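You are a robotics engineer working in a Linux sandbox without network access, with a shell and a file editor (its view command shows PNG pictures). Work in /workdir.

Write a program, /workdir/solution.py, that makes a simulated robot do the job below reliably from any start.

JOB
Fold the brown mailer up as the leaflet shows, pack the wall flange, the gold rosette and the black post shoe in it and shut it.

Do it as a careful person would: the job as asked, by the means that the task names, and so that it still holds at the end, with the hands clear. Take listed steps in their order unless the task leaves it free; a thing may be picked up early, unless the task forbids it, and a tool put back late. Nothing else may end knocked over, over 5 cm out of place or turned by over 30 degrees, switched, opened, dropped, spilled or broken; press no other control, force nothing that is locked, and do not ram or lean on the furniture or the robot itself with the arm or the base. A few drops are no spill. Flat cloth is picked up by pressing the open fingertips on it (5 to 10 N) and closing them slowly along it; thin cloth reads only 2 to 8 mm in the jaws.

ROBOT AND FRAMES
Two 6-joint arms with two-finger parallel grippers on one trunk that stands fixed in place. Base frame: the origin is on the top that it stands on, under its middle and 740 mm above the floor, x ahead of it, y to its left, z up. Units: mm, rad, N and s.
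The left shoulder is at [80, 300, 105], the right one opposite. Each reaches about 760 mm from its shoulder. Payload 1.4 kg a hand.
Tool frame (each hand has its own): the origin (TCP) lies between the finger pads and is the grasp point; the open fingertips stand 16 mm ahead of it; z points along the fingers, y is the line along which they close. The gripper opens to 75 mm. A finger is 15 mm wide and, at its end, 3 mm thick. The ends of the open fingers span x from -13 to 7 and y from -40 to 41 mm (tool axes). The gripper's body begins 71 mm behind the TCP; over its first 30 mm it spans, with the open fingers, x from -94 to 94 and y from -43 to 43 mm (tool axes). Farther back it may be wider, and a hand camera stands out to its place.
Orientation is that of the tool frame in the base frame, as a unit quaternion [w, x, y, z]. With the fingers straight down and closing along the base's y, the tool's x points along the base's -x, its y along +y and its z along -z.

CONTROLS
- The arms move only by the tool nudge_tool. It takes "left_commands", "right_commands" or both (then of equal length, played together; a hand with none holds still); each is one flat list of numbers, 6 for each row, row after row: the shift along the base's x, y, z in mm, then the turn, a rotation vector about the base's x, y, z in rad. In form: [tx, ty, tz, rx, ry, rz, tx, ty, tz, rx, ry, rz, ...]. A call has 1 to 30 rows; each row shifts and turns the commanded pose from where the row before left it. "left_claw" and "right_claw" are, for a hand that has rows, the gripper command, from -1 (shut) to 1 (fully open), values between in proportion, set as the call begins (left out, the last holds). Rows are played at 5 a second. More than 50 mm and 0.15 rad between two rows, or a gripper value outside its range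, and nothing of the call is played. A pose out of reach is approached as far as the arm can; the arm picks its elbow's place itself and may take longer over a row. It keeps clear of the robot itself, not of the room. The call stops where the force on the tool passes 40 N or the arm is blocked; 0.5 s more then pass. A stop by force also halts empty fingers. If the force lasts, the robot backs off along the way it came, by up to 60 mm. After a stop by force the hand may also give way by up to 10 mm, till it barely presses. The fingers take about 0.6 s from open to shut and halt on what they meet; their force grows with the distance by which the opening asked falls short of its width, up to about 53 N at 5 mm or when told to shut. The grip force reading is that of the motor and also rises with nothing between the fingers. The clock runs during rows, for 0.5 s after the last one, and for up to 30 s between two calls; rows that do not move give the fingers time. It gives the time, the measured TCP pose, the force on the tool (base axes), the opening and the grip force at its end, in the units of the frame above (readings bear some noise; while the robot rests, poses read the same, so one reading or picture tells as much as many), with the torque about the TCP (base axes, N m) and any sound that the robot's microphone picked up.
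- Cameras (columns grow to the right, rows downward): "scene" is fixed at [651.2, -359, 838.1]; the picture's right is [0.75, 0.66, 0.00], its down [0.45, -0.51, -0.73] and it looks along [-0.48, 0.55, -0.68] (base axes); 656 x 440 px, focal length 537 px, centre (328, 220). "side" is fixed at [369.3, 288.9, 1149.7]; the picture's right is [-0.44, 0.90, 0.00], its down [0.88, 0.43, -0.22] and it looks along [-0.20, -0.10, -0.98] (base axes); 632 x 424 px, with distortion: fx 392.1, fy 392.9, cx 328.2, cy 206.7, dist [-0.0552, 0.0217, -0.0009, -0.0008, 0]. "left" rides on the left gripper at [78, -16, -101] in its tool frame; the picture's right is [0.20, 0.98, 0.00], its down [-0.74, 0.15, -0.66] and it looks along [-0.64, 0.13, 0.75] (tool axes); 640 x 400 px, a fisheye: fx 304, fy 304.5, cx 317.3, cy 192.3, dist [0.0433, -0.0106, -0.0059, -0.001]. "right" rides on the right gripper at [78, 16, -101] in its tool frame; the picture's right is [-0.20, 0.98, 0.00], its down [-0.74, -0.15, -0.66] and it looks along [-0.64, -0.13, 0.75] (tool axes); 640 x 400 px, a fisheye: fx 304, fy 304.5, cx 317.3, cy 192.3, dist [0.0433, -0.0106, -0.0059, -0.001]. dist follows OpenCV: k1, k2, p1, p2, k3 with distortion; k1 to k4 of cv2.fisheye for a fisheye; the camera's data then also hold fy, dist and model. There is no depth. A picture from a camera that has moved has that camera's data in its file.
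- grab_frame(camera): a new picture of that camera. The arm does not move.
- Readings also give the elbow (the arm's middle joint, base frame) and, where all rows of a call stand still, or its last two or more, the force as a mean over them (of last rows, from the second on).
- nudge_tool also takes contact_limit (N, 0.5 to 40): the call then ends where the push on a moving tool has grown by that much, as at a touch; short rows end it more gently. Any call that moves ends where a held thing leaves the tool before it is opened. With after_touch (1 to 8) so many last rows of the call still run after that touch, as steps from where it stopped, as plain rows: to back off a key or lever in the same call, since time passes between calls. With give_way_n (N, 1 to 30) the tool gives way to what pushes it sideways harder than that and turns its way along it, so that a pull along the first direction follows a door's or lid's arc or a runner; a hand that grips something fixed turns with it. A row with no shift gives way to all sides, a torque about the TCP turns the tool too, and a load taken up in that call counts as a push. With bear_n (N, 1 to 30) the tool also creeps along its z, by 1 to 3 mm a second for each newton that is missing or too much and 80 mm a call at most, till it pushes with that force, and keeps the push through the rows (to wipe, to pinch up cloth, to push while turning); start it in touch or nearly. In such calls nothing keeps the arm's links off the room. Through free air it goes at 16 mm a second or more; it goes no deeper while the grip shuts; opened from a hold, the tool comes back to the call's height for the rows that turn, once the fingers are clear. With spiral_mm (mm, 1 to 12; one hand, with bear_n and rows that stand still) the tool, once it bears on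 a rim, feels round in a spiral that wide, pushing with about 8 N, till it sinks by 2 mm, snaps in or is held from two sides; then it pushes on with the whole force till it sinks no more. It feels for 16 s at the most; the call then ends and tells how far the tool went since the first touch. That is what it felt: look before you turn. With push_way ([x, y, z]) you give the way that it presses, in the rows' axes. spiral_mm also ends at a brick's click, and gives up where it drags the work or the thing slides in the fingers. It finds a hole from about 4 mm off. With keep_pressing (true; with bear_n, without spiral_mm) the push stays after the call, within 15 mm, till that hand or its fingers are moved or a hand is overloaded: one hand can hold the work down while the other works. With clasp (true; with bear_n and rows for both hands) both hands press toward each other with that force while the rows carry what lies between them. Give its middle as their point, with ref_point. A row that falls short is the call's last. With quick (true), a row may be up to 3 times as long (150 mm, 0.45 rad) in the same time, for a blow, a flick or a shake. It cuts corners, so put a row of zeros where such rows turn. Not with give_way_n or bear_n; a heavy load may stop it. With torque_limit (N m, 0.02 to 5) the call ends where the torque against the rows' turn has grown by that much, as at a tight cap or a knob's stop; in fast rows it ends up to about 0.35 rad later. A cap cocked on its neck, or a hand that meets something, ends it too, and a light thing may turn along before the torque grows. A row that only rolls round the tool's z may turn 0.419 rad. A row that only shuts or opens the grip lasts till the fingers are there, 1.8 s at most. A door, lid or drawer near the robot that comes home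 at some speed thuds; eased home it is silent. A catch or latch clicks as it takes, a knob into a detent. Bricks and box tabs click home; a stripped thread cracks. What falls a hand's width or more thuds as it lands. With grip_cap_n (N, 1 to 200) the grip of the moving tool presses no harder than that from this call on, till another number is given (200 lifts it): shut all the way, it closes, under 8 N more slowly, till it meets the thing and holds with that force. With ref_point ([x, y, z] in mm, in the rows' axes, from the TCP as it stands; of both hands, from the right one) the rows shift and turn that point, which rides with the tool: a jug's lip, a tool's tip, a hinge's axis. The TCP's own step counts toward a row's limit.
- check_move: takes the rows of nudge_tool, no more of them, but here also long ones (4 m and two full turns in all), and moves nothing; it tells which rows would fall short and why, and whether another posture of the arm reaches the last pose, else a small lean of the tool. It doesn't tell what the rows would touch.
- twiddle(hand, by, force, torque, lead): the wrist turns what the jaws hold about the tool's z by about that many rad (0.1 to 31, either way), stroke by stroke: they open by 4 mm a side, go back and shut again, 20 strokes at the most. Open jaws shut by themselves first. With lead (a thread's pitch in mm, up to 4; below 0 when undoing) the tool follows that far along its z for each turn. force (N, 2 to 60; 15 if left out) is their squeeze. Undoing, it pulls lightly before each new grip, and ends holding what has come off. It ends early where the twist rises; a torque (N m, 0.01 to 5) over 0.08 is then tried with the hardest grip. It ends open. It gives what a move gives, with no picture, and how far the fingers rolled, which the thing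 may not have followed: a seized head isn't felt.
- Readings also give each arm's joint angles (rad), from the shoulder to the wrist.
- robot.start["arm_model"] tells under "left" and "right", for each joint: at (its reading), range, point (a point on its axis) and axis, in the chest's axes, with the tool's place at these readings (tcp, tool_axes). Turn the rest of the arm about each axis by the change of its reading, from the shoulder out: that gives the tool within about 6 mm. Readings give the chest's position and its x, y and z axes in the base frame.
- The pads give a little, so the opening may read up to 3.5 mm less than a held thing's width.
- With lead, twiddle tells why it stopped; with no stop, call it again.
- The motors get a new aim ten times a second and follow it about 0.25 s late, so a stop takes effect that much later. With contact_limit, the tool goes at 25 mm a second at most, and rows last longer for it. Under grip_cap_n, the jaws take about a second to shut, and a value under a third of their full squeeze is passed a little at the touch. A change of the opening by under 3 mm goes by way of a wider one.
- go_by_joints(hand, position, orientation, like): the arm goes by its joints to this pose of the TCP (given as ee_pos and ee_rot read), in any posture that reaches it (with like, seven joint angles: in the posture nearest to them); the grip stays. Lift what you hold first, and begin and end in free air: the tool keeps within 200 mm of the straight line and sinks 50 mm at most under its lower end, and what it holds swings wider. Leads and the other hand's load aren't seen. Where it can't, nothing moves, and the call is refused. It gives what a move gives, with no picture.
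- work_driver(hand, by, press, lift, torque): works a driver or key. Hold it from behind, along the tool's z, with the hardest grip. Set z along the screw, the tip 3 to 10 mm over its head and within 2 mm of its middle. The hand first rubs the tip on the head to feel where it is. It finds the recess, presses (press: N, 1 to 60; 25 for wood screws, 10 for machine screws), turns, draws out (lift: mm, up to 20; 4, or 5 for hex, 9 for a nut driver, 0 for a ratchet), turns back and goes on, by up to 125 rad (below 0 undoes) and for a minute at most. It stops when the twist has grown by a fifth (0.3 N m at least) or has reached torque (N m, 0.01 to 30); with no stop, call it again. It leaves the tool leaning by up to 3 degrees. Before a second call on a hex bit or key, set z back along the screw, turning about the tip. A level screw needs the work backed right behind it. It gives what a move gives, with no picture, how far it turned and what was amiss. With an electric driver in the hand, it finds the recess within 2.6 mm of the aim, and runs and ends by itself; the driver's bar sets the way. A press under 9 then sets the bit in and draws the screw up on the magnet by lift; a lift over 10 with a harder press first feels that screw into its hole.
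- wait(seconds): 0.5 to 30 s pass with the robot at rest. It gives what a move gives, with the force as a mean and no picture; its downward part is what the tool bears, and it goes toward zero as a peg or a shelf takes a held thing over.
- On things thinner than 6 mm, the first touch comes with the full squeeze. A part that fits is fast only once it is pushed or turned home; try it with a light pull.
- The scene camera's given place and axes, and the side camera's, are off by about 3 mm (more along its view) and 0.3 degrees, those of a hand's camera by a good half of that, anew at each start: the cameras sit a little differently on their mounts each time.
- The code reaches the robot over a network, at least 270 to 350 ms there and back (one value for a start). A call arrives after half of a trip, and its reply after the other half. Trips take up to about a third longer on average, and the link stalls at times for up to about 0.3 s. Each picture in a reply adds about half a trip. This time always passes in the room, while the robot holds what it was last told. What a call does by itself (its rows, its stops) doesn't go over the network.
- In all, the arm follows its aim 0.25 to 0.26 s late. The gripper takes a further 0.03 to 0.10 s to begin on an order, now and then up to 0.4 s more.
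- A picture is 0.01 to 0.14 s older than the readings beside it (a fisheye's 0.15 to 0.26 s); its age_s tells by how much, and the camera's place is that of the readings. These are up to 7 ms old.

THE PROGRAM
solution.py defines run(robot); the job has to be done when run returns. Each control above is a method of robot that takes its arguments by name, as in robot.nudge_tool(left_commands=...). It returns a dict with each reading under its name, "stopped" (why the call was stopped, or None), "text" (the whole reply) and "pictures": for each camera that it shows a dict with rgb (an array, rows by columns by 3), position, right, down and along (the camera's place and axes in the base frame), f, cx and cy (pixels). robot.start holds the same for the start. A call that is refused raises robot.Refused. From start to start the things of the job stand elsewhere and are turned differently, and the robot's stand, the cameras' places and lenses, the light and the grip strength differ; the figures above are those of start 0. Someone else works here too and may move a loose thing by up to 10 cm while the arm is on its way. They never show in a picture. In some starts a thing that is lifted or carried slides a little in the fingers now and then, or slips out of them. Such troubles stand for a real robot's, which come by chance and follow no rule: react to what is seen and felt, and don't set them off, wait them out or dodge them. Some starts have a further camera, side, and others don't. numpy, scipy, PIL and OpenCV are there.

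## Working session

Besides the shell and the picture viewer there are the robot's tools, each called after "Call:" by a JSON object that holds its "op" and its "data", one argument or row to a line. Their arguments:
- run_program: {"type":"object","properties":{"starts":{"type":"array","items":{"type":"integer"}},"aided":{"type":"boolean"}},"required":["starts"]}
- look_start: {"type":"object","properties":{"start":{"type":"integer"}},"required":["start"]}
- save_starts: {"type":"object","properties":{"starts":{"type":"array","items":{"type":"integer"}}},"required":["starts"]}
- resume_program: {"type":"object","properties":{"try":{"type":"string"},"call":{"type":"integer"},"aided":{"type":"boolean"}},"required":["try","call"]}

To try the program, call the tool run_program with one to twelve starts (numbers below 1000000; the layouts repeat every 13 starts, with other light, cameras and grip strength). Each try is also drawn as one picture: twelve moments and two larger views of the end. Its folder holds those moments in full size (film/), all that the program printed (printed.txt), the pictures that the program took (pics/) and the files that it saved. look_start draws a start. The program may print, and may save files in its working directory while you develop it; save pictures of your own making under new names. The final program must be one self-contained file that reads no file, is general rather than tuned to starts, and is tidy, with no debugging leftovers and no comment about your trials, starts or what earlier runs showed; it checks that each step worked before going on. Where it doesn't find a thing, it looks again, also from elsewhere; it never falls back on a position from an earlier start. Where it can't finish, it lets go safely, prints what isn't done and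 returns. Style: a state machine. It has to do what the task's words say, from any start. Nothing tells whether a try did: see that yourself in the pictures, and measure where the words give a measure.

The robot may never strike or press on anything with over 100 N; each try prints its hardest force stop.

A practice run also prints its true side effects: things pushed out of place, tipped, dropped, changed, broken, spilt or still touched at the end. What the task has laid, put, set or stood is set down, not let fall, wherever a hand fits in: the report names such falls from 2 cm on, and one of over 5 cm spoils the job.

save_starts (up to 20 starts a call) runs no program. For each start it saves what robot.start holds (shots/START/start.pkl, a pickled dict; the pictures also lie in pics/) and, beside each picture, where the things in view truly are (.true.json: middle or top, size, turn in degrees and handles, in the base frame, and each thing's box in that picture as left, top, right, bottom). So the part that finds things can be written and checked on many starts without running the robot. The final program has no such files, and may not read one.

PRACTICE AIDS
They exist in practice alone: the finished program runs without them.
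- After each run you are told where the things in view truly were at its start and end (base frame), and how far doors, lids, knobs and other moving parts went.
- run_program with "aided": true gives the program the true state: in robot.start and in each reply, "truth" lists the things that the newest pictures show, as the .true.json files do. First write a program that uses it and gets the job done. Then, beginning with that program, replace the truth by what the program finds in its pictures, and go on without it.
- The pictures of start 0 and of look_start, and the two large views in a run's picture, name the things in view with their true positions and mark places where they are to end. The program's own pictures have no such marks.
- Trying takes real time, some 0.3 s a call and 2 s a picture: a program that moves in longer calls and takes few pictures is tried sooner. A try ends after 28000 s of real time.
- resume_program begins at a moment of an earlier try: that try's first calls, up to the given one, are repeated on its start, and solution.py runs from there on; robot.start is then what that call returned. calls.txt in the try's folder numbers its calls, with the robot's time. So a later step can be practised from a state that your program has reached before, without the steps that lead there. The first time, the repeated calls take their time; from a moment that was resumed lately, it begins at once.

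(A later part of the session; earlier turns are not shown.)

```bash
cd /workdir; cat src/m1_arm.py src/m4_plan.py
```

```text
# ---------------------------------------------------------------------------------------- arms

JOINT_LOW = vec(-2.58309, -1.53589, 0.03491, -1.53589, 0.03491, -2.05949)
JOINT_HIGH = vec(3.01942, 2.05949, 3.05433, 1.53589, 3.10669, 2.05949)
STIFFNESS = vec(80, 80, 80, 10, 10, 10) * 1000          # N mm / rad
SAG = np.radians([0, 0.065, 0.065, 0.45, 0.45, 0])      # give beyond the encoders, per N m of weight
TRUNK_LEAN = vec(0, 0, 0, 0, -0.7, 0)
UPPER_ARM, FOREARM, WRIST = 264.0, vec(245, 0, 60), 74.0
TCP_TO_TIPS = shift((-3, 0, 16))
WRIST_TO_TIPS = vec(41, 0, 182.3)
TOOL_AXES = np.array([[0, 0, 1.0], [0, 1, 0], [-1, 0, 0]])

# Spheres (x, distance from the pad, height over the tips, radius) that fill a finger and the rest of the hand.
FINGER = np.array([(3, 4, 14, 4), (-6, 4, 14, 4), (4, 6, 26, 6.5), (-8, 6, 26, 6.5), (-20, 5, 26, 5),
                   (2, 9, 38, 9), (-15, 9, 38, 9), (-34, 7, 38, 7), (-1, 12, 52, 12), (-24, 12, 52, 12),
                   (-45, 11, 52, 11), (-62, 9, 54, 9), (-4, 15, 66, 15), (-30, 15, 66, 15), (-55, 14, 66, 14),
                   (-82, 12, 68, 12)], float)
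PALM = np.array([(x, y, 86, 13) for x in (0, -27, -54, -81) for y in (-32, -11, 11, 32)]
                + [(-41, 0, d, 30) for d in (115, 145)]
                + [(-78, 0, 106, 14), (15, -4, 131, 9), (35, -7, 131, 9), (55, -11, 130, 9), (91, -16, 122, 22)], float)
# The corners of the larger shape that the controller keeps clear of the robot itself.
GUARDED = np.array([(13, 42, -6), (3, -48, -8), (-117, 42, -106), (0, 75, -86), (-69, 72, -77), (-128, -30, -94),
                    (10, -68, -83), (-71, -83, -93), (103, -19, -146), (78, -26, -91), (-82, -16, -136),
                    (35, -16, -164), (-41, 0, -46)], float)
GUARD_RADII = np.array([16] * len(GUARDED) + [40] + [48] * 9, np.float32)      # then the wrist and the links


@dataclass
class Links:
    """Points on the joints' axes, from the shoulder out, the axes themselves and the hand's pose."""
    points: list
    axes: list
    pose: np.ndarray


def forward(hand, q):
    s = SIGN[hand]
    q = np.asarray(q, float)
    base = vec(60, 300 * s, 105) + 0 * q[..., :3]
    r1 = rotation(EZ, -s * q[..., 0])
    r2 = r1 @ rotation(EY, q[..., 1])
    r3 = r2 @ rotation(EY, q[..., 2] - np.pi / 2)
    r4 = r3 @ rotation(EY, q[..., 3])
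    r5 = r4 @ rotation(EZ, s * (q[..., 4] - np.pi / 2))
    tool = r5 @ rotation(EX, -s * q[..., 5]) @ TOOL_AXES
    shoulder = base + 20 * r1[..., 0]
    elbow = shoulder + UPPER_ARM * r2[..., 2]
    knuckle = elbow + r3 @ FOREARM
    wrist = knuckle + WRIST * r4[..., 0]
    across = r1[..., 1]
    return Links([base, shoulder, elbow, knuckle, wrist, wrist],
                 [-s * r1[..., 2], across, across, across, s * r4[..., 2], -s * r5[..., 0]],
                 frame(tool, wrist + tool @ WRIST_TO_TIPS))


def backward(hand, pose):
    """Joint angles for a pose, and by how many degrees the arm falls short of being stretched or folded."""
    s = SIGN[hand]
    tool = pose[..., :3, :3]
    d = pose[..., :3, 3] - tool @ WRIST_TO_TIPS - vec(60, 300 * s, 105)
    heading = np.arctan2(d[..., 1], d[..., 0])
    local = rotation(EZ, -heading) @ tool
    swing = np.arcsin(np.clip(local[..., 1, 2], -1, 1))
    pitch = (np.arctan2(-local[..., 2, 2], local[..., 0, 2]) + np.pi / 2) % (2 * np.pi) - np.pi / 2
    out = np.hypot(d[..., 0], d[..., 1]) - 20 - WRIST * np.cos(pitch)
    rise = d[..., 2] + WRIST * np.sin(pitch)
    fore = norm(FOREARM)
    c = (out ** 2 + rise ** 2 - UPPER_ARM ** 2 - fore ** 2) / (2 * UPPER_ARM * fore)
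    bend = np.arccos(np.clip(c, -1, 1))
    q2 = np.arctan2(out, rise) - np.arctan2(fore * np.sin(bend), UPPER_ARM + fore * np.cos(bend))
    q3 = bend + np.arctan2(FOREARM[2], FOREARM[0])
    roll = rotation(EZ, -swing) @ rotation(EY, -pitch) @ local @ TOOL_AXES.T
    q = np.stack([-s * heading, q2, q3, pitch - q2 - q3 + np.pi / 2, np.pi / 2 + s * swing,
                  -s * np.arctan2(roll[..., 2, 1], roll[..., 1, 1])], -1)
    return q, 100 * (0.93 - np.abs(c))


def joint_margin(q):
    return np.degrees(np.minimum(q - JOINT_LOW, JOINT_HIGH - q).min(-1))


def joint_torques(links, force, point):
    return np.stack([(cross(point - p, force) * a).sum(-1) for p, a in zip(links.points, links.axes)], -1)


def sag(hand, q):
    links = forward(hand, q)
    _, shoulder, elbow, knuckle, wrist, _ = links.points
    centre = links.pose[..., :3, 3] - 106 * links.pose[..., :3, 2]
    masses = ((1.2, (shoulder + elbow) / 2), (1.0, (elbow + knuckle) / 2), (0.45, (knuckle + wrist) / 2),
              (0.4, wrist), (0.7, centre))
    return SAG * sum(joint_torques(links, -9.81e-3 * mass * EZ, point) * (np.arange(6) <= i + 1)
                     for i, (mass, point) in enumerate(masses))


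def hand_spheres(hand, opening):
    """Centres, in the hand's axes, and radii."""
    fingers = [FINGER[:, :3] * (1, s, -1) + (0, s * opening / 2, 0) for s in (1, -1)]
    return (np.vstack(fingers + [PALM[:, :3] * (1, SIGN[hand], -1)]),
            np.concatenate([FINGER[:, 3], FINGER[:, 3], PALM[:, 3]]))


def along(a, b, fractions):
    return a[..., None, :] + (b - a)[..., None, :] * np.asarray(fractions, float)[:, None]


def arm_spheres(hand, links, opening, loaded):
    _, shoulder, elbow, knuckle, wrist, _ = links.points
    centres, radii = hand_spheres(hand, opening)
    if loaded:
        centres, radii = np.vstack([centres, -5 * EZ]), np.append(radii, opening / 2)
    parts = [carry(links.pose, centres), along(wrist, knuckle, (0, 0.5, 1)),
             along(knuckle, elbow, np.arange(1, 7) / 6), along(elbow, shoulder, np.arange(1, 7) / 6)]
    return np.concatenate(parts, -2), np.concatenate([radii, [38] * 3, [33] * 6, [42] * 6])


def guarded_points(hand, links):
    _, shoulder, elbow, knuckle, wrist, _ = links.points
    return np.concatenate([carry(links.pose, GUARDED * (1, SIGN[hand], 1)), wrist[..., None, :],
                           along(knuckle, elbow, np.arange(5) / 5), along(elbow, shoulder, np.arange(4) / 4)], -2)


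def body_gap(hand, links):
    """How far the arm is from where the controller stops it short of the robot's own body."""
    points = guarded_points(hand, links)
    own = points[..., :len(GUARDED) + 1, :]
    shoulder, upper = links.points[1][..., None, :], (links.points[2] - links.points[1])[..., None, :]
    t = np.clip(((own - shoulder) * upper).sum(-1, keepdims=True) / UPPER_ARM ** 2, 0, 1)
    return np.minimum.reduce([(cylinder_gap(points, (0, 0), 8, 1e4) - GUARD_RADII).min(-1),
                              cylinder_gap(points, (0, 0), 50, 85).min(-1),
                              cylinder_gap(own, (30, 300), 92, 137).min(-1),
                              cylinder_gap(own, (30, -300), 92, 137).min(-1),
                              norm(own - shoulder - t * upper).min(-1) - 47])


def arms_gap(a, b):
    """The same between the guarded points of two arms."""
    square = (a * a).sum(-1)[..., :, None] + (b * b).sum(-1)[..., None, :] - 2 * a @ np.swapaxes(b, -1, -2)
    return (np.sqrt(np.maximum(square, 0)) - GUARD_RADII - GUARD_RADII[:, None]).min((-1, -2))


class Arm:
    """One arm, with the offsets between what its motors read and where it truly is."""
    doubt = np.r_[np.radians([0.6, 0.6, 0.6, 4, 3, 3]), 18, 12, 4, 0.5, 0.5, 0.1]
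    drift = np.r_[np.radians([0.02, 0.02, 0.02, 0.08, 0.08, 0.08]), 0.3, 0.3, 0.3, 0, 0, 0]

    def __init__(self, hand):
        self.hand = hand
        self.offsets = np.zeros(12)     # six joints, then the mount's shift and turn
        self.aim = None                 # the joint angles last commanded
        self.q = None                   # the joint angles last read
        self.opening = 75.0
        self.loaded = False             # whether it carries a part
        self.force = np.zeros(3)

    @property
    def mount(self):
        base = shift((60, 300 * SIGN[self.hand], 105))
        return base @ twist(self.offsets[6:] + TRUNK_LEAN) @ inverse(base)

    def links(self, q=None):
        q, mount = self.q if q is None else q, self.mount
        links = forward(self.hand, q + self.offsets[:6] + sag(self.hand, q))
        return Links([p @ mount[:3, :3].T + mount[:3, 3] for p in links.points], [a @ mount[:3, :3].T for a in links.axes],
                     mount @ links.pose)

    @property
    def pose(self):
        return self.links().pose

    def solve(self, pose):
        """Motor angles that truly bring the hand to pose, and their margin in degrees."""
        q, slack = backward(self.hand, inverse(self.mount) @ pose)
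        q = q - self.offsets[:6] - sag(self.hand, q)
        return q, np.minimum(slack, joint_margin(q))


# ------------------------------------------------------------------------------------ planning

AMPLE = 25.0        # a margin (mm) beyond which more is no better
JOINT_EFFORT = vec(3, 3, 3, 2, 2, 1)
BASE_X = (40.0, 292.0)          # the mailer's base is kept within this, well on the table


@dataclass
class World:
    """What is known of the things of the job."""
    place: np.ndarray = None                    # the mailer's x, y and yaw
    angles: dict = field(default_factory=lambda: dict.fromkeys(HINGES, 0.0))
    board: np.ndarray = None                    # the board's pose, if it has been seen
    parts: dict = field(default_factory=dict)   # the middle of each part's underside, as last seen
    free_x: tuple = (-190.0, 436.0)             # no leaflet stands between these

    @property
    def pose(self):
        return on_table(self.place)

    def holds(self, points):
        """Whether points are over the inside of the mailer."""
        return (np.abs(carry(inverse(self.pose), points)[..., :2]) < (88, 55)).all(-1)

    def spots(self, centre, reach, others):
        """Spots round centre on which a part may stand beside these others: on the table, on the board or in the mailer."""
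        spots = centre * (1, 1, 0) + grid(*[np.arange(-half, half + 1, 6) for half in np.broadcast_to(reach, 2)], [0])
        on_board = self.board is None or block_gap(spots, self.board, BOARD / 2) < 0
        spots[:, 2] = np.where(self.holds(spots), CARD, BOARD[2] * on_board)
        for name in others:
            spots = spots[norm((spots - self.parts[name])[:, :2]) > 38]
        return spots

    def having(self, changes):
        return {**self.angles, **changes}

    def room_gap(self, points, board=True):
        """The gap between points and the things round the free middle of the table."""
        x, z = points[..., 0], points[..., 2]
        gap = 0.85 * (np.minimum(self.free_x[1] - x, x - self.free_x[0]) + 0.55 * z)
        if board:
            gap = np.minimum(gap, z - 33 if self.board is None else block_gap(points, self.board, BOARD * (0.5, 0.5, 2.2)))
        return gap

    def head_room(self, places, angles):
        """How far the raised parts of the mailer, folded like this, are from everything at each of these places."""
        points = card_points(angles)
        points = carry(on_table(places), points[points[:, 2] > min(12, points[:, 2].max() - 1)])
        x, y, z = points[..., 0], points[..., 1], points[0, :, 2]
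        pole = np.hypot(x, y) - np.interp(z, (48, 55, 85, 95), (48, 36, 36, 20))
        arms = np.hypot(x - 55, np.abs(y) - 300) - np.interp(z, (58, 75), (45, 62))
        return np.minimum.reduce([pole, arms, self.room_gap(points) + 5]).min(-1)

    def standing_room(self, places):
        """How freely the mailer stands at each of these places."""
        support = np.vstack([PANELS["base"].outline, (0, 56 + 50 * (self.angles["back"] < 30))])
        base = carry(on_table(places), np.c_[support, np.zeros(5)])[..., 0]
        return np.minimum.reduce([self.head_room(places, self.angles),
                                  self.room_gap(carry(on_table(places), card_points(self.angles))).min(-1) + 5,
                                  np.minimum(BASE_X[1] - base, base - BASE_X[0]).min(-1) + AMPLE])


@dataclass
class Stroke:
    """One hand's way of doing its share of a step: the key poses, in the mailer's axes."""
    hand: str
    poses: np.ndarray
    merit: float            # the margin to the card and the table, less what speaks against this way
    how: dict


def stroke(hand, keys, touched=(), penalty=0.0, **how):
    """keys: the hand's pose, its opening and the hinge angles at some moments of the stroke."""
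    gap = AMPLE
    for pose, opening, angles in keys:
        centres, radii = hand_spheres(hand, opening)
        centres, n = carry(pose, centres), 2 * len(FINGER)
        gap = min(gap, 12 + 2 * card_gap(angles, centres[:n], radii[:n], touched),
                  8 + card_gap(angles, centres[n:], radii[n:]), 12 + 2 * (centres[:, 2] - radii).min())
    return Stroke(hand, np.array([key[0] for key in keys]), gap - penalty, how)


@dataclass
class Step:
    """Something to be done to the mailer: run(job, *strokes) does it, with one stroke out of each role."""
    name: str
    run: callable
    roles: list
    sweep: list             # hinge angles that the mailer goes through
    worth: float = 0.0
    outcome: dict = None    # the hinge angles with which the mailer must then get on to the station
    station: tuple = None


class Planner:
    def __init__(self, arms, world):
        self.arms, self.world = arms, world
        self.shunned = []       # hands and last poses of strokes that have failed

    def margins(self, way, places):
        """The arm's least margin over a stroke at each place, and its guarded points where that is above zero."""
        margin = np.full(len(places), -99.0)
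        poses = on_table(places)[:, None] @ way.poses
        q, slack = backward(way.hand, poses)
        near = np.flatnonzero(np.minimum(slack, joint_margin(q)).min(-1) > -4)
        q, slack = self.arms[way.hand].solve(poses[near])
        links = forward(way.hand, q)
        if "press" in way.how:
            q = q + joint_torques(links, -np.outer(way.how["press"], EZ), links.pose[..., :3, 3]) / STIFFNESS
            links, slack = forward(way.hand, q), np.minimum(slack, joint_margin(q))
        points = guarded_points(way.hand, links)
        margin[near] = np.minimum.reduce([3 * slack, body_gap(way.hand, links),
                                          self.world.room_gap(points, "part" not in way.how).min(-1) + 10]).min(-1)
        for hand, pose in self.shunned:
            if hand == way.hand:
                alike = norm((poses[:, -1] - pose)[:, :3].reshape(-1, 12) * np.tile((150, 150, 150, 1), 3)) < 35
                margin[alike] = np.minimum(margin[alike], AMPLE) - 8
        return margin, dict(zip(near, points.astype(np.float32)))

    def rate(self, roles, places):
        """For each place of the mailer, the best score and the strokes that reach it: a worker's, then a holder's."""
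        scores, points, ways = [], [], []
        for role in roles:
            ways.append([way for way in role if way.merit > 0])
            rated = [self.margins(way, places) for way in ways[-1]]
            points.append([p for _, p in rated])
            scores.append(np.array([np.minimum(np.minimum(m, AMPLE), way.merit) + 0.1 * way.merit + 0.02 * np.minimum(m, 60)
                                    for way, (m, _) in zip(ways[-1], rated)]).reshape(-1, len(places)))
        best, chosen = np.zeros(len(places)), [None] * len(places)
        if not all(ways):
            return best, chosen
        for i in np.flatnonzero(np.min([score.max(0) for score in scores], 0) > 0):
            ranks = [[k for k in np.argsort(-score[:, i]) if score[k, i] > 0] for score in scores]
            for k in ranks[0][:12]:
                own = scores[0][k, i]
                if own <= best[i]:
                    break
                if len(roles) == 1:
                    best[i], chosen[i] = own, [ways[0][k]]
                    continue
                helpers = [m for m in ranks[1] if ways[1][m].hand != ways[0][k].hand][:30]
                if helpers:
                    worker, holders = points[0][k][i], np.array([points[1][m][i][-1:] for m in helpers])
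                    uncrossed = SIGN[ways[0][k].hand] * (worker[..., 0, 1] - holders[..., 0, 1]) - 50
                    apart = np.minimum(arms_gap(worker, holders) + 12, uncrossed).min(-1)
                    team = np.minimum(np.minimum(own, scores[1][helpers, i]), apart) + 0.01 * np.minimum(apart, 80)
                    if team.max() > best[i]:
                        best[i], chosen[i] = team.max(), [ways[0][k], ways[1][helpers[team.argmax()]]]
        return best, chosen

    def choose(self, steps, slide=True):
        """The best of these steps at the best place: the step, its strokes and the slides that lead there."""
        floor = Floor(self, sliding_holds(self.world) if slide else [])
        cells = np.argwhere((floor.effort < 1e5) & ((floor.room > 5) | (floor.effort == 0)))
        best, onward = (-np.inf, None, None, []), {}
        for step in steps:
            effort = floor.effort + (155 if step.station is None else 45) * (floor.effort > 0)
            if step.station is not None:
                key = tuple(step.outcome.values())
                if key not in onward:
                    later = replace(self.world, angles=step.outcome)
                    onward[key] = np.minimum(Floor(Planner(self.arms, later), sliding_holds(later), step.station).effort, 250)
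                effort = effort + onward[key]
            effort = effort[tuple(cells.T)]
            for batch in np.split(np.argsort(effort), range(1, len(cells), 150)):
                batch = batch[22 + step.worth - 0.08 * effort[batch] > best[0]]
                if not len(batch):
                    break
                places = floor.grid[tuple(cells[batch].T)]
                room = np.min([self.world.head_room(places, angles) for angles in step.sweep], 0)
                batch, places, room = batch[room > 3], places[room > 3], room[room > 3]
                if len(batch):
                    scores, chosen = self.rate(step.roles, places)
                    scores = np.minimum(scores, room + 10)
                    values = np.where(scores > 5, np.minimum(scores, 20 + scores / 15) + step.worth - 0.08 * effort[batch], -np.inf)
                    if values.max() > best[0]:
                        best = (values.max(), step, chosen[values.argmax()], floor.legs(tuple(cells[batch[values.argmax()]])))
        return best[1:]

    def way_to(self, station):
        """The slides that bring the mailer as near to a station as there is room for; none if it is about there."""
        def distance(places):
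            off = places - station
            return norm(np.stack([off[..., 0], 0.6 * off[..., 1], 2 * wrap(off[..., 2])], -1))

        floor = Floor(self, sliding_holds(self.world))
        cost = distance(floor.grid) + 0.05 * floor.effort + 4 * np.maximum(15 - floor.room, 0) + 10 * (floor.effort > 0)
        cell = np.unravel_index(cost.argmin(), cost.shape)
        legs = floor.legs(cell)
        if legs and distance(floor.grid[cell]) < 20 and self.world.standing_room(vec(*station)[None])[0] > 12:
            legs[-1] = (legs[-1][0], np.vstack([legs[-1][1], station]))
        return legs

    def free_margin(self, hand, q, card=True):
        """The margin of the arm at these joint angles to everything that it should not touch."""
        arm, other = self.arms[hand], self.arms[OTHER[hand]]
        read = forward(hand, q)
        centres, radii = arm_spheres(hand, arm.links(q), arm.opening, arm.loaded)
        gaps = [3 * joint_margin(q) + 5, body_gap(hand, read) + 5,
                arms_gap(guarded_points(hand, read), guarded_points(other.hand, forward(other.hand, other.q))) + 5,
                (self.world.room_gap(centres) - radii).min(-1), (centres[..., 2] - radii).min(-1) - 15]
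        if card and self.world.place is not None:
            local = (centres - self.world.pose[:3, 3]) @ self.world.pose[:3, :3]
            gaps.append(card_gap(self.world.angles, local, radii) - 8)
        return np.minimum.reduce(gaps)

    def vantage(self, hand, mount, points, unlike=(), steep=25):
        """A pose of the hand from which its camera, at mount, has a good view of points, unlike those at other joint angles."""
        arm, rng = self.arms[hand], np.random.default_rng(len(unlike))
        heading, slope, roll = np.radians(rng.uniform((0, steep, -70), (360, 85, 70), (6000, 3))).T
        axes = rotation(EZ, heading) @ rotation(EX, -np.pi / 2 - slope) @ rotation(EZ, roll)
        eye = points.mean(0) + rng.normal(0, 35, (6000, 3)) - rng.uniform(220, 420, (6000, 1)) * axes[..., 2]
        cameras = frame(axes @ rotation(EX, -0.25), eye)
        q, margin = arm.solve(cameras @ inverse(mount))
        q, cameras = (values[(margin > 6) & (np.abs(q[:, 0]) < 1.4)] for values in (q, cameras))
        local = carry(inverse(cameras), points)
        side, up = np.degrees(np.arctan2(local[..., :2], local[..., 2:])).T
        value = ((np.abs(side) < 52) & (up > -34) & (up < 8)).mean(0) * (300 / norm(local).mean(-1)) ** 0.5
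        value = value * np.minimum(0.2 - cameras[:, 2, 2], 1) - 0.015 * norm((q - arm.q) * JOINT_EFFORT)
        if len(unlike):
            value += 0.25 * np.minimum(norm(q[:, None] - np.array(unlike)).min(-1), 1.5)
        for batch in np.array_split(np.argsort(-value), len(value) // 60 + 1):
            free = batch[self.free_margin(hand, q[batch]) > 18] if len(batch) else []
            if len(free):
                return arm.links(q[free[0]]).pose
        return None

    def route(self, hand, goal):
        """Joint angles to pass through on a free way to goal."""
        start = self.arms[hand].q
        ends = np.minimum(self.free_margin(hand, np.array([start, goal])) - 2, AMPLE)

        def rating(stops):
            legs = np.concatenate([along(a, b, np.arange(1, 15) / 14) for a, b in zip(stops, stops[1:])], -2)
            travelled = np.cumsum(norm(np.diff(legs, axis=-2, prepend=start + 0 * legs[..., :1, :]) * JOINT_EFFORT), -1)
            wanted = np.minimum(np.minimum(ends[0] + 30 * travelled, ends[1] + 30 * (travelled[..., -1:] - travelled)), 18)
            return np.minimum((self.free_margin(hand, legs) - wanted).min(-1), 0) - travelled[..., -1]

        rng = np.random.default_rng(0)
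        best, stops = rating([start, goal]), []
        direct = norm((goal - start) * JOINT_EFFORT)
        for spread in (0.15, 0.3, 0.5, 0.2, 0.1):
            if best > -1.3 * direct - 1.5:
                break
            centre = stops or [start + (goal - start) / 3, goal - (goal - start) / 3]
            vias = [c + rng.normal(0, spread, (120, 6)) for c in centre]
            ratings = rating([start + 0 * vias[0], *vias, goal + 0 * vias[0]])
            if ratings.max() > best:
                best, stops = ratings.max(), [via[ratings.argmax()] for via in vias]
        return stops + [goal]


class Floor:
    """The places to which the mailer can be slid by the given holds, and the effort of getting there from origin."""
    REGRIP = 14.0

    def __init__(self, planner, holds, origin=None):
        world = planner.world
        spans = ((100, 270, 18), (-330, 330, 33), (0, 0, 0))
        axes = [now + step * np.arange(min(np.ceil((low - now) / step), 0), max((high - now) // step, 0) + 1)
                for now, (low, high, step) in zip(world.place[:2], spans)] + [world.place[2] + 12.0 * np.arange(30)]
        self.grid = np.stack(np.meshgrid(*axes, indexing="ij"), -1)
        self.holds = [hold for hold in holds if hold.merit > 0]
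        places = self.grid.reshape(-1, 3)
        self.room = world.standing_room(places).reshape(self.grid.shape[:3])
        off = self.grid - (world.place if origin is None else origin)
        off = norm(off[..., :2]) + np.abs(wrap(off[..., 2])) + (0 if origin is None else 100 * (self.room < 5))
        self.start = np.unravel_index(off.argmin(), off.shape)
        free = np.flatnonzero(self.room > min(4, self.room[self.start] - 1))
        margin = np.full((len(self.holds), len(places)), -99.0)
        for row, hold in zip(margin, self.holds):
            row[free] = np.minimum(planner.margins(hold, places[free])[0], hold.merit + 8)
        margin = margin.reshape(-1, *self.room.shape)
        self.toll = np.where(margin > 3, 0.4 * np.maximum(20 - margin, 0) + 0.3 * np.maximum(15 - self.room, 0), 1e6)
        self.moves = [(m, norm(vec(*m) * (0.5, 0.9, 1))) for m in itertools.product((-1, 0, 1), repeat=3) if any(m)]
        self.cost = np.full(margin.shape, 1e6)
        self.effort = np.full(self.room.shape, 1e6)
        self.effort[self.start] = 0
        for _ in range(120):
            cost = np.minimum(self.cost, self.effort + self.REGRIP + 3 * self.toll)
            padded = np.pad(np.pad(cost, ((0, 0), (1, 1), (1, 1), (0, 0)), constant_values=1e6), ((0, 0),) * 3 + ((1, 1),), "wrap")
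            for (i, j, k), length in self.moves:
                beside = padded[:, 1 + i:, 1 + j:, 1 + k:][:, :cost.shape[1], :cost.shape[2], :cost.shape[3]]
                cost = np.minimum(cost, beside + length + self.toll)
            if not self.holds or (cost >= self.cost).all():
                break
            self.cost, self.effort = cost, np.minimum(self.effort, cost.min(0))

    def legs(self, goal):
        """The holds, each with its list of places, that take the mailer to the grid's cell goal."""
        legs, cell = [], goal
        while cell != self.start:
            h = self.cost[(slice(None), *cell)].argmin()
            cost, path = self.cost[h], [cell]
            while cost[cell] < self.effort[cell] + self.REGRIP + 3 * self.toll[h][cell] - 1e-6:
                cells = [((cell[0] + i, cell[1] + j, (cell[2] + k) % cost.shape[2]), length) for (i, j, k), length in self.moves
                         if 0 <= cell[0] + i < cost.shape[0] and 0 <= cell[1] + j < cost.shape[1]]
                cell = min(cells, key=lambda c: cost[c[0]] + c[1])[0]
                path.insert(0, cell)
            legs.insert(0, (self.holds[h], np.array([self.grid[c] for c in path])))
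        return legs
```

```bash
cd /workdir; cat src/m5_eyes.py; cat L; cat dev/ov.py; cat dev/r1.py; ls runs | tail -12
```

```text
# ------------------------------------------------------------------------------------- looking

ANYWHERE = grid(range(40, 300, 16), range(-330, 331, 16), range(0, 360, 6))        # places of the mailer
NEARBY = grid(range(-132, 133, 12), range(-132, 133, 12), range(-60, 61, 6))
TABLE_MIDDLE, TABLE_REACH = vec(180, 0, 0), (240, 760)
TOUR = grid((230, 20), (560, 280, -280, -560), [0])[[0, 4, 1, 3, 7, 2]]
SURE = 0.5      # a part that fits this well is taken to be there


class Eyes:
    """Takes pictures and brings the world up to date with them."""

    def __init__(self, body, world):
        self.body, self.world = body, world
        pictures = body.robot.start["pictures"]
        self.cameras = {name: Camera(name, body.arms.get(name)) for name in pictures}
        self.mounts = {hand: View(self.cameras[hand], pictures[hand], body.arms).mount for hand in HANDS}
        self.tracker = None

    def view(self, name):
        return View(self.cameras[name], self.body.robot.grab_frame(camera=name)["pictures"][name], self.body.arms)

    def fixed_views(self):
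        return [self.view(name) for name in self.cameras if name not in HANDS]

    def view_of(self, hand, points, unlike=(), steep=25):
        """Take the hand to where its camera sees these points well; returns the view from there in a list, if it got there."""
        others = [view.q for view in unlike if view.camera.name == hand]
        pose = self.body.planner.vantage(hand, self.mounts[hand], points, others, steep)
        if pose is not None:
            with suppress(Setback):
                self.body.travel(hand, pose, None if self.body.arms[hand].loaded else 75)
                self.body.wait(0.5)
                return [self.view(hand)]
        return []

    def mailer_points(self):
        return carry(self.world.pose, card_points(self.world.angles))

    def survey(self, with_hands):
        """Find the flat blank, and learn from it how the arms and cameras truly stand."""
        tracker = self.tracker = Tracker(self.world, list(self.cameras.values()))
        self.world.place = None
        views = self.fixed_views()
        for hand in HANDS if with_hands else ():
            views += self.view_of(hand, TABLE_MIDDLE + 200 * RING)
            self.body.park(hand)
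        self.world.place = TABLE_MIDDLE
        if not tracker.update(views, {}, ANYWHERE):
            self.world.place = None
            raise Setback("the mailer is not to be seen")
        for hand in HANDS:
            taken, fitted = [], 0
            for _ in range(5):
                for view in self.view_of(hand, self.mailer_points(), taken):
                    taken.append(view)
                    if not fitted:
                        tracker.align_wrist(view)
                    fitted += tracker.update([view], {})
            self.body.park(hand)
            if fitted < 3 or not tracker.update(self.fixed_views(), {}):
                raise Setback("the mailer did not lie still for the survey")

    def look(self, hands, ranges):
        """Find the mailer again after these hands have worked on it; ranges tell what has become of some of its hinges."""
        world, tracker, ranges = self.world, self.tracker, dict(ranges)
        raised_lid = world.angles["back"] > 10
        tracker.loosen({name: 10 if name in ranges else 3 if name == "lid" and raised_lid else 2 if abs(world.angles[name]) > 5 else 0.7
                        for name in free_hinges(world.angles)})
        tracker.loosen({"place": (5, 5, 2.5), **{arm: Arm.drift for arm in self.body.arms.values()}})
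        views, taken, found = [self.view(hand) for hand in hands], [], False
        for hand in (hands[0], hands[0], OTHER[hands[0]]):
            fresh = self.view_of(hand, self.mailer_points(), taken)
            views, taken = views + fresh + (self.fixed_views() if ranges or taken or not fresh else []), taken + fresh
            if tracker.update(views, ranges) or (not found and self.find_again(views + self.fixed_views(), ranges)):
                views, found = [], True
                if not ranges:
                    return
            ranges = {name: (low - 10, high + 10) for name, (low, high) in ranges.items()}
        if not found:
            raise GiveUp("the mailer can no longer be made out")

    def find_again(self, views, ranges):
        self.tracker.loosen({"place": (20, 20, 6)})
        return self.tracker.update(views, ranges, self.world.place + NEARBY)

    def confirm(self, hand):
        """A last look before a stroke, since the mailer may have been moved while the hand was on its way."""
        tracker, views = self.tracker, [self.view(hand)]
        tracker.loosen({"place": (1.5, 1.5, 0.5), self.body.arms[hand]: Arm.drift})
        tracker.loosen({name: 1.0 for name in free_hinges(self.world.angles) if abs(self.world.angles[name]) > 5 or name == "lid"})
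        if tracker.support(views)[0] < 40 or not tracker.update(views, {}):
            views += self.fixed_views()
            if tracker.support(views)[0] > 60 and not tracker.update(views, {}):
                raise Setback("the mailer is not where it was")

    def confirm_part(self, hand, name):
        """The same for a part."""
        planned = self.world.parts[name]
        spot, fit = find_part([self.view(hand)], name, planned + grid(range(-12, 13, 4), range(-12, 13, 4), [0]))
        self.world.parts[name] = spot
        if fit < SURE - 0.05 or norm(spot - planned) > 16:
            raise Lost(name)

    def find_parts(self, names):
        """Look for parts from close by: where they were, where the fixed cameras suggest, and then all over the table.

        The flange comes last, since the others are as round as it and it has no colour of its own."""
        world, missing, taken = self.world, [name for name in (ROSETTE, SHOE, FLANGE) if name in names], []

        def search(views, name, centre, reach):
            return find_part(views, name, world.spots(centre, reach, set(world.parts) - set(missing)))

        def guesses():
            yield from [world.parts[name] for name in missing if name in world.parts]
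            views = self.fixed_views()
            for _ in range(3):
                yield search(views, missing[0], TABLE_MIDDLE, TABLE_REACH)[0]
            yield from TOUR

        for guess in guesses():
            hand = LEFT if guess[1] > 0 else RIGHT
            self.body.park(OTHER[hand])
            for view in self.view_of(hand, guess + 120 * RING, taken, 55):
                taken.append(view)
                for name in list(missing):
                    spot, fit = search([view], name, guess, 200)
                    if fit < SURE + 0.05:
                        break
                    world.parts[name] = spot
                    missing.remove(name)
            if not missing:
                return
        raise GiveUp("not to be found: the " + ", the ".join(missing))

    def sees_packed(self, hand, name):
        """Whether a part shows in the mailer."""
        world, views = self.world, [self.view(hand)]
        spots = world.spots(world.pose[:3, 3], 90, set(PARTS) - {name})
        spots = spots[world.holds(spots)]
        for tries in itertools.count():
            if find_part(views[-1:], name, spots)[1] > SURE - 0.05:
                return True
            if tries == 2:
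                return False
            views += self.view_of(hand, spots[::20], views, 70)
#!/bin/bash
# usage: L run start [from to]  (overview, or all lines in a range of calls)
d=/workdir/runs/$(printf %03d $((10#$1)))_start$2; echo "--- $d"
if [ -n "$3" ]; then awk -v a=$3 -v b=${4:-9999} '{n=$2+0; if (n>=a && n<=b) print}' $d/log.txt | cut -c1-${W:-190}
else grep -vE '^  (\.|u .* ok|p )' $d/log.txt | cut -c1-${W:-170}; fi
"""compact overview of runs: ov.py run [starts] ; FROM=STATE"""
import sys,glob,re,os
run=int(sys.argv[1]); F=os.environ.get('FROM')
for D in sorted(glob.glob(f'/workdir/runs/{run:03d}_*')):
    s=D.split('start')[-1]
    if sys.argv[2:] and s not in sys.argv[2:]: continue
    o=[f'[{s}]']; on=not F
    for l in open(D+'/log.txt'):
        t=l.split()
        if not t: continue
        if t[0]=='##':
            on=on or t[2]==F
            if on: o.append(f'|{t[2][:4]}')
        elif t[0] in('END','STOP','CRASH') or l.startswith(('  File','Traceback')) or 'Error' in l: o.append(l.strip())
        elif not on: continue
        elif t[0]=='>':
            if t[2]=='slide': o.append(f'{t[1]}{t[3][0]}>{t[5]}')
            else: o.append(f"{t[1]}:{t[2].replace('fold_','')[:5]}{'' if '=' in t[6] or '[' in t[6] else t[6]}/{t[4][0]}{t[3]}")
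        elif t[0]=='!!': o.append('**'+l.split(': ',1)[-1].strip()[:60]+'**')
        elif t[0]=='=': o+=[x for x in t if x.endswith('!')]+(['TILT'+t[t.index('TILT')+1]] if 'TILT' in t else [])
        elif t[0]=='u' and 'FAIL' in t: o.append('uF'+t[1])
        elif t[0]=='.' and 'passed its limit' in l: o.append('F40@'+t[1])
    print(' '.join(o)+'\n')
"""replay of a tracker update of a run"""
import sys; sys.path.insert(0,'/workdir/dev')
import os; os.environ['OMP_NUM_THREADS']='1'
cwd=os.getcwd(); os.chdir('/tmp')
import h3
from d import *
import d
os.chdir(cwd)
def jobat(run,start,n):
    D=f'/workdir/runs/{run:03d}_start{start}'; k=max(x for x in (int(os.path.basename(f)[1:-4]) for f in glob.glob(D+'/j*.pkl')) if x<=n)
    return pickle.load(open(f'{D}/j{k:03d}.pkl','rb')),D
def pic(j,D,n):
    p=pickle.load(open(f'{D}/p{n:03d}.pkl','rb'))
    for h,a in armsof(p['read']).items(): j.body.arms[h].q=a.q; j.body.arms[h].opening=a.opening
    v=View(j.eyes.cameras[p['cam']],p['pic'],j.body.arms); v.rgb=p['pic']['rgb']; v.n=n; v.truth=p['truth']; return v
def upd(run,start,n,count,s=''):
    """job as before update n, its last count views, ranges, true world"""
    j,D=jobat(run,start,n); st,cov,ranges,_=pickle.load(open(f'{D}/u{n:03d}{s}.pkl','rb')); T=j.eyes.tracker; T.state=st; T.covariance=cov
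    N=[k for k in range(n+1) if os.path.exists(f'{D}/p{k:03d}.pkl')][-count:]; V=[pic(j,D,k) for k in N]; t=World(); seen=set()
    for v in V: seen|=note(t,v.truth or [])
    return j,V,ranges,t,seen
def show(j,V,cols=2,scale=.8,angles=None,out='/workdir/v/a.png'): sheet([draw(v,j.world.place,angles or j.world.angles,label=f'{v.n} {v.camera.name}') for v in V],cols,out,scale)
076_start0
076_start11
076_start12
076_start2
076_start7
077_start11
077_start12
077_start13
077_start15
077_start20
077_start3
077_start5
```

```bash
cd /workdir; W=210 ./L 77 13 420 500; grep -n "^>" runs/077_start13/log.txt | tail -8 | cut -c1-200
```

```text
--- /workdir/runs/077_start13
  u 420 ririscsi ok  1000/1392 ['Ri'] left  1.1s
  = 420 t928 look (218,3,-89) err -6,-3,-0.4  front=86 back=44 RFe=87 RBe=88 Ri=15/19! LFe=89? LBe=90 Li=18?
## 420 SIDE_WALLS t928 wall896 cpu129
> 420 roll_in 15 left m13 s=-1 [-252.   38.    6.] | right m14 RBe lean=52 swing=90 up=50 [95. 68. 52.]
  . 421 travel<approach R (83,67,101.5)(107,66,101.2) u(.01,-.06,1.00) F(-1,1,1) w24.5 g0 
  u 422 ri ok  177/222  left  0.1s
  . 424 get_round<clasp R (82,69,53.3)(107,69,53.0) u(.01,-.06,1.00) F(-1,1,1) w24.5 g0 
  . 425 pinch<clasp R (94,69,51.9)(97,69,51.9) u(.01,-.06,1.00) F(1,-0,2) w2.4 g12 
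  . 426 pinch<clasp R (94,69,51.9)(97,69,51.9) u(.01,-.06,1.00) F(-1,-1,1) w2.4 g12 
  . 427 pinch<clasp R (93,69,51.9)(98,69,51.8) u(.01,-.06,1.00) F(0,-0,-0) w5.6 g0 
  . 428 pinch<clasp R (94,69,51.9)(97,69,51.9) u(.01,-.06,1.00) F(-1,1,0) w2.2 g53 
  . 429 lead<roll_in R (95,30,46.5)(97,30,46.5) u(.02,-.73,.68) F(1,-1,9) w2.2 g54 
  . 430 travel<approach L (-271,40,50.1)(-271,40,50.1) u(-.70,-.01,.72) F(-1,2,0) w0.0 g41 
  u 431 le ok  141/145  left  0.1s
  . 433 roll_in<attempt L (-166,19,99.8)(-166,19,99.8) u(-.53,-.65,.54) F(-3,0,2) w0.0 g41 
  . 434 roll_in<attempt L (-127,22,63.2)(-81,21,112.7) u(-.55,-.67,.50) F(-1,1,2) w67.6 g1 
  . 435 roll_in<attempt L (-102,21,53.5)(-48,20,83.2) u(-.36,-.66,.66) F(-3,0,1) w62.1 g0 
  . 436 roll_in<attempt L (-102,20,31.6)(-55,20,47.8) u(-.24,-.66,.71) F(-1,-1,2) w50.1 g0 
  . 437 roll_in<attempt L (-99,19,31.2)(-69,20,36.6) u(-.13,-.66,.74) F(-3,-1,3) w30.5 g2 
  . 438 roll_in<attempt L (-99,22,31.1)(-90,22,31.2) u(.00,-.67,.74) F(2,2,1) w8.5 g48 
  . 439 roll_in<attempt L (-100,20,30.3)(-83,20,30.7) u(-.01,-.66,.75) F(2,1,2) w17.0 g5 
  . 440 roll_in<attempt L (-98,20,28.9)(-89,20,29.1) u(-.00,-.66,.75) F(1,-0,-0) w9.6 g12 
  . 441 roll_in<attempt L (-104,18,18.1)(-95,18,18.0) u(.02,-.66,.75) F(1,1,24) w9.1 g9 
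  . 442 roll_in<attempt L (-106,18,16.9)(-92,19,16.7) u(.03,-.66,.75) F(2,1,21) w14.2 g0 {'heard': 'click, click'}
  . 443 roll_in<attempt L (-111,-32,77.6)(-81,-32,77.5) u(.00,-.64,.77) F(0,1,0) w29.9 g0 
  . 444 release<roll_in R (94,33,47.2)(97,33,47.2) u(.03,-.74,.67) F(-0,0,1) w2.2 g53 
  . 445 let_go<release R (83,32,46.5)(107,33,46.4) u(.03,-.74,.67) F(-1,-1,0) w24.3 g0 
  . 446 back_off<let_go R (86,0,72.6)(111,1,72.5) u(.03,-.74,.67) F(-2,-0,0) w24.3 g0 
  . 449 travel<view_of L (-88,-59,233.5)(-75,-1,278.2) u(-.78,-.25,.57) F(0,-0,-1) w75.1 g0 
  u 453 lerilescsi ok  1028/1190 ['back'] left  1.7s
  = 453 t988 look (214,2,-86) err -6,-3,0.6  front=87 back=82 RFe=89 RBe=89 Ri=15
> 453 roll_in 14 right m13 s=1 [252.  38.   6.] | left m24  [-95. -15.  44.]
  . 454 travel<park R (438,89,148.6)(459,77,148.6) u(-.22,-.37,.90) F(-1,-0,-2) w24.3 g0 
  . 455 travel<approach L (-113,-30,86.0)(-78,-30,86.3) u(-.00,-.35,.94) F(-1,-0,1) w35.8 g0 
  u 456 le ok  253/272  left  0.2s
  . 458 get_round<take_hold L (-114,-16,44.3)(-78,-16,44.3) u(.00,-.35,.94) F(1,-0,2) w35.8 g0 
  . 459 pinch<take_hold L (-100,-16,42.6)(-91,-16,42.6) u(.00,-.34,.94) F(0,-1,0) w9.1 g24 
  . 460 pinch<take_hold L (-100,-16,42.6)(-91,-16,42.6) u(.00,-.34,.94) F(-0,0,0) w9.0 g37 
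  . 461 hold_down<roll_in L (-100,-17,42.2)(-91,-17,42.2) u(.00,-.34,.94) F(1,1,8) w9.0 g37 
  . 462 travel<approach R (271,39,50.5)(271,39,50.5) u(.71,-.01,.71) F(-1,-0,0) w0.0 g40 
  u 463 ri ok  181/163  left  0.1s
  . 465 roll_in<attempt R (166,22,100.4)(166,22,100.4) u(.53,-.66,.53) F(2,1,-1) w0.0 g39 
  . 466 roll_in<attempt R (82,18,103.4)(129,20,54.9) u(.55,-.65,.52) F(3,0,2) w67.8 g0 
  . 467 roll_in<attempt R (51,23,82.5)(105,24,53.6) u(.35,-.68,.65) F(2,-1,2) w62.0 g1 
  . 468 roll_in<attempt R (57,23,45.6)(105,23,29.8) u(.23,-.67,.71) F(2,-0,0) w49.9 g0 
  . 469 roll_in<attempt R (74,22,32.0)(103,23,27.5) u(.11,-.67,.74) F(-0,-0,2) w30.0 g1 
  . 470 roll_in<attempt R (93,22,28.4)(101,22,28.4) u(.00,-.66,.75) F(1,2,-0) w8.2 g53 
  . 471 roll_in<attempt R (86,21,27.0)(104,21,26.9) u(.00,-.66,.75) F(2,0,0) w18.5 g1 
  . 472 roll_in<attempt R (93,21,26.7)(102,21,26.7) u(-.00,-.66,.75) F(1,0,2) w8.9 g10 
  . 473 roll_in<attempt R (97,18,16.1)(106,18,16.4) u(-.02,-.66,.75) F(-1,0,21) w8.8 g9 
  . 474 roll_in<attempt R (93,18,15.5)(107,18,15.8) u(-.01,-.66,.75) F(-2,-1,22) w13.7 g0 
  . 475 roll_in<attempt R (88,21,23.8)(103,21,23.8) u(.00,-.66,.75) F(-1,-0,1) w14.5 g1 
  . 476 roll_in<attempt R (93,21,23.6)(102,21,23.7) u(-.00,-.66,.76) F(1,-0,0) w8.9 g9 
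  . 477 roll_in<attempt R (97,18,15.9)(106,18,16.1) u(-.02,-.65,.76) F(-2,-1,24) w8.9 g10 
  . 478 roll_in<attempt R (93,18,15.2)(107,18,15.4) u(-.01,-.65,.76) F(-1,-1,24) w13.9 g0 
  . 479 roll_in<attempt R (88,22,24.2)(103,21,24.2) u(-.00,-.66,.75) F(-0,1,-0) w14.9 g0 
  . 480 roll_in<attempt R (93,21,24.1)(102,21,24.2) u(-.00,-.66,.75) F(1,-1,-1) w8.6 g33 
  . 481 roll_in<attempt R (97,17,16.4)(106,17,16.5) u(-.01,-.66,.75) F(-0,-3,23) w8.6 g33 
  . 482 roll_in<attempt R (92,17,14.9)(106,17,15.1) u(-.01,-.65,.76) F(2,-1,24) w14.5 g1 
  . 483 roll_in<attempt R (88,20,22.9)(103,20,22.8) u(.01,-.66,.75) F(0,1,-1) w14.4 g0 
  . 484 roll_in<attempt R (93,20,23.0)(102,20,23.0) u(.00,-.66,.75) F(1,-0,0) w8.8 g32 
  . 485 roll_in<attempt R (97,17,15.3)(105,17,15.5) u(-.01,-.65,.76) F(0,-1,26) w8.8 g33 
  . 486 roll_in<attempt R (93,16,14.6)(107,16,14.9) u(-.02,-.65,.76) F(1,-0,25) w13.8 g1 
  . 487 roll_in<attempt R (83,-26,76.5)(113,-26,76.6) u(-.00,-.65,.76) F(0,1,-1) w29.9 g0 
!! 487 Setback in rolling in the side walls: the tabs did not click home.
  . 488 withdraw<unwind R (85,-25,76.1)(115,-25,76.1) u(.00,-.65,.76) F(-0,0,1) w29.9 g0 
  . 489 withdraw<unwind R (78,-25,76.1)(120,-25,76.2) u(.00,-.65,.76) F(-1,0,1) w41.7 g0 
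  . 490 back_off<withdraw R (81,-25,124.6)(123,-25,124.4) u(.01,-.44,.90) F(1,-1,-2) w41.7 g0 
  . 491 withdraw<unwind L (-99,-14,42.6)(-90,-14,42.6) u(-.00,-.34,.94) F(1,1,2) w9.0 g38 
  . 492 withdraw<unwind L (-108,-14,43.2)(-79,-14,43.5) u(-.01,-.35,.94) F(1,1,1) w29.6 g0 
  . 493 back_off<withdraw L (-110,-25,89.4)(-80,-25,89.6) u(-.00,-.34,.94) F(-2,1,-1) w29.6 g0 
  . 496 travel<view_of R (96,61,251.6)(127,3,215.2) u(.81,.06,.58) F(-1,2,1) w74.7 g0 
  . 497 travel<view_of R (97,58,253.3)(127,-1,218.4) u(.81,.07,.58) F(1,-0,-2) w74.7 g0 
305:> 376 fold_front_ear 20 left m17 LFe last=151 [-119.  -35.   42.] | right m22  [215.   0.   3.]
324:> 401 prise 17 right m15 Ri roll=40 [212.   0.   3.]
340:> 420 roll_in 15 left m13 s=-1 [-252.   38.    6.] | right m14 RBe lean=52 swing=90 up=50 [95. 68. 52.]
368:> 453 roll_in 14 right m13 s=1 [252.  38.   6.] | left m24  [-95. -15.  44.]
412:> 501 roll_in 13 right m11 s=1 [149.  16.  78.] | left m24  [-95. -15.  44.]
458:> 551 roll_in 10 right m11 s=1 [149.  16.  78.] | left m24  [-95. -15.  44.]
504:> 601 slide left wall (236,75,-100)
517:> 615 roll_in 15 right m13 s=1 [145.  16.  73.] | left m18  [-95.  10.  44.]
```

```bash
cd /workdir; W=330 ./L 77 3 432 450; sed -n '/^440/,/^442/p' runs/077_start3/calls.txt | cut -c1-600
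```

```text
--- /workdir/runs/077_start3
  . 432 roll_in<attempt L (-100,19,29.5)(-82,20,29.8) u(-.01,-.66,.75) F(3,1,1) w18.2 g1 
  . 433 roll_in<attempt L (-98,20,29.3)(-89,20,29.4) u(.00,-.66,.75) F(-2,0,1) w9.1 g11 
  . 434 roll_in<attempt L (-103,17,16.8)(-93,17,16.7) u(.02,-.65,.76) F(2,-1,22) w9.2 g9 
  . 435 roll_in<attempt L (-103,17,15.7)(-88,17,15.7) u(.01,-.65,.76) F(-1,1,23) w14.6 g3 
  . 436 roll_in<attempt L (-99,19,23.8)(-84,19,24.1) u(-.01,-.65,.76) F(1,-1,-2) w14.9 g1 
  . 437 roll_in<attempt L (-98,17,24.7)(-89,18,24.7) u(.00,-.65,.76) F(-0,2,0) w9.3 g8 
  . 438 roll_in<attempt L (-102,15,14.7)(-93,15,14.7) u(.02,-.64,.77) F(2,-0,20) w9.3 g8 
  . 439 roll_in<attempt L (-103,15,14.4)(-89,15,14.5) u(.01,-.64,.77) F(2,-0,21) w14.3 g0 {'heard': 'click, click'}
  . 440 roll_in<attempt L (-101,17,19.6)(-71,17,20.6) u(-.02,-.65,.76) F(-2,-0,1) w30.1 g0 {'left hand out of reach, approached as far as the arm can': 'row 2 (row 2: the arm would meet the other arm; short by 4.0 mm and 0.017 rad)'}
!! 440 Setback in rolling in the side walls: a move was stopped.
  . 441 withdraw<unwind L (-97,35,20.9)(-67,33,21.5) u(-.05,-.65,.76) F(-1,-1,1) w30.0 g0 {'stopped': 'stopped in row 2 (left hand): the force on the tool passed its limit at 58 N (the readings are from after the '}
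  . 442 lead<ease_back_wall R (103,33,44.4)(105,33,44.4) u(-.02,-.74,.67) F(2,1,-0) w1.9 g56 {'right hand out of reach, approached as far as the arm can': 'row 1 (row 1: the arm would meet the other arm; short by 5.0 mm and 0.087 rad)'}
  . 443 withdraw<unwind R (106,12,75.9)(108,12,76.0) u(-.07,-.97,.23) F(0,2,0) w1.9 g55 {'stopped': 'stopped in row 6 (right hand): the force on the tool passed its limit at 40 N (the readings are from after the', 'right hand out of reach, approached as far as the arm can': "row 5 (row 5: the arm would meet the robot's body; sho
  . 446 travel<view_of L (-127,-83,165.4)(-102,-33,214.5) u(-.85,-.08,.52) F(-1,1,1) w75.0 g0 
  u 450 lerilescsi FAIL  -377/1191 ['back', 'Lo'] left ['back', 'Lo'] 2.7s
440 969.7 s nudge_tool
441 971.0 s nudge_tool
442 972.2 s nudge_tool
```

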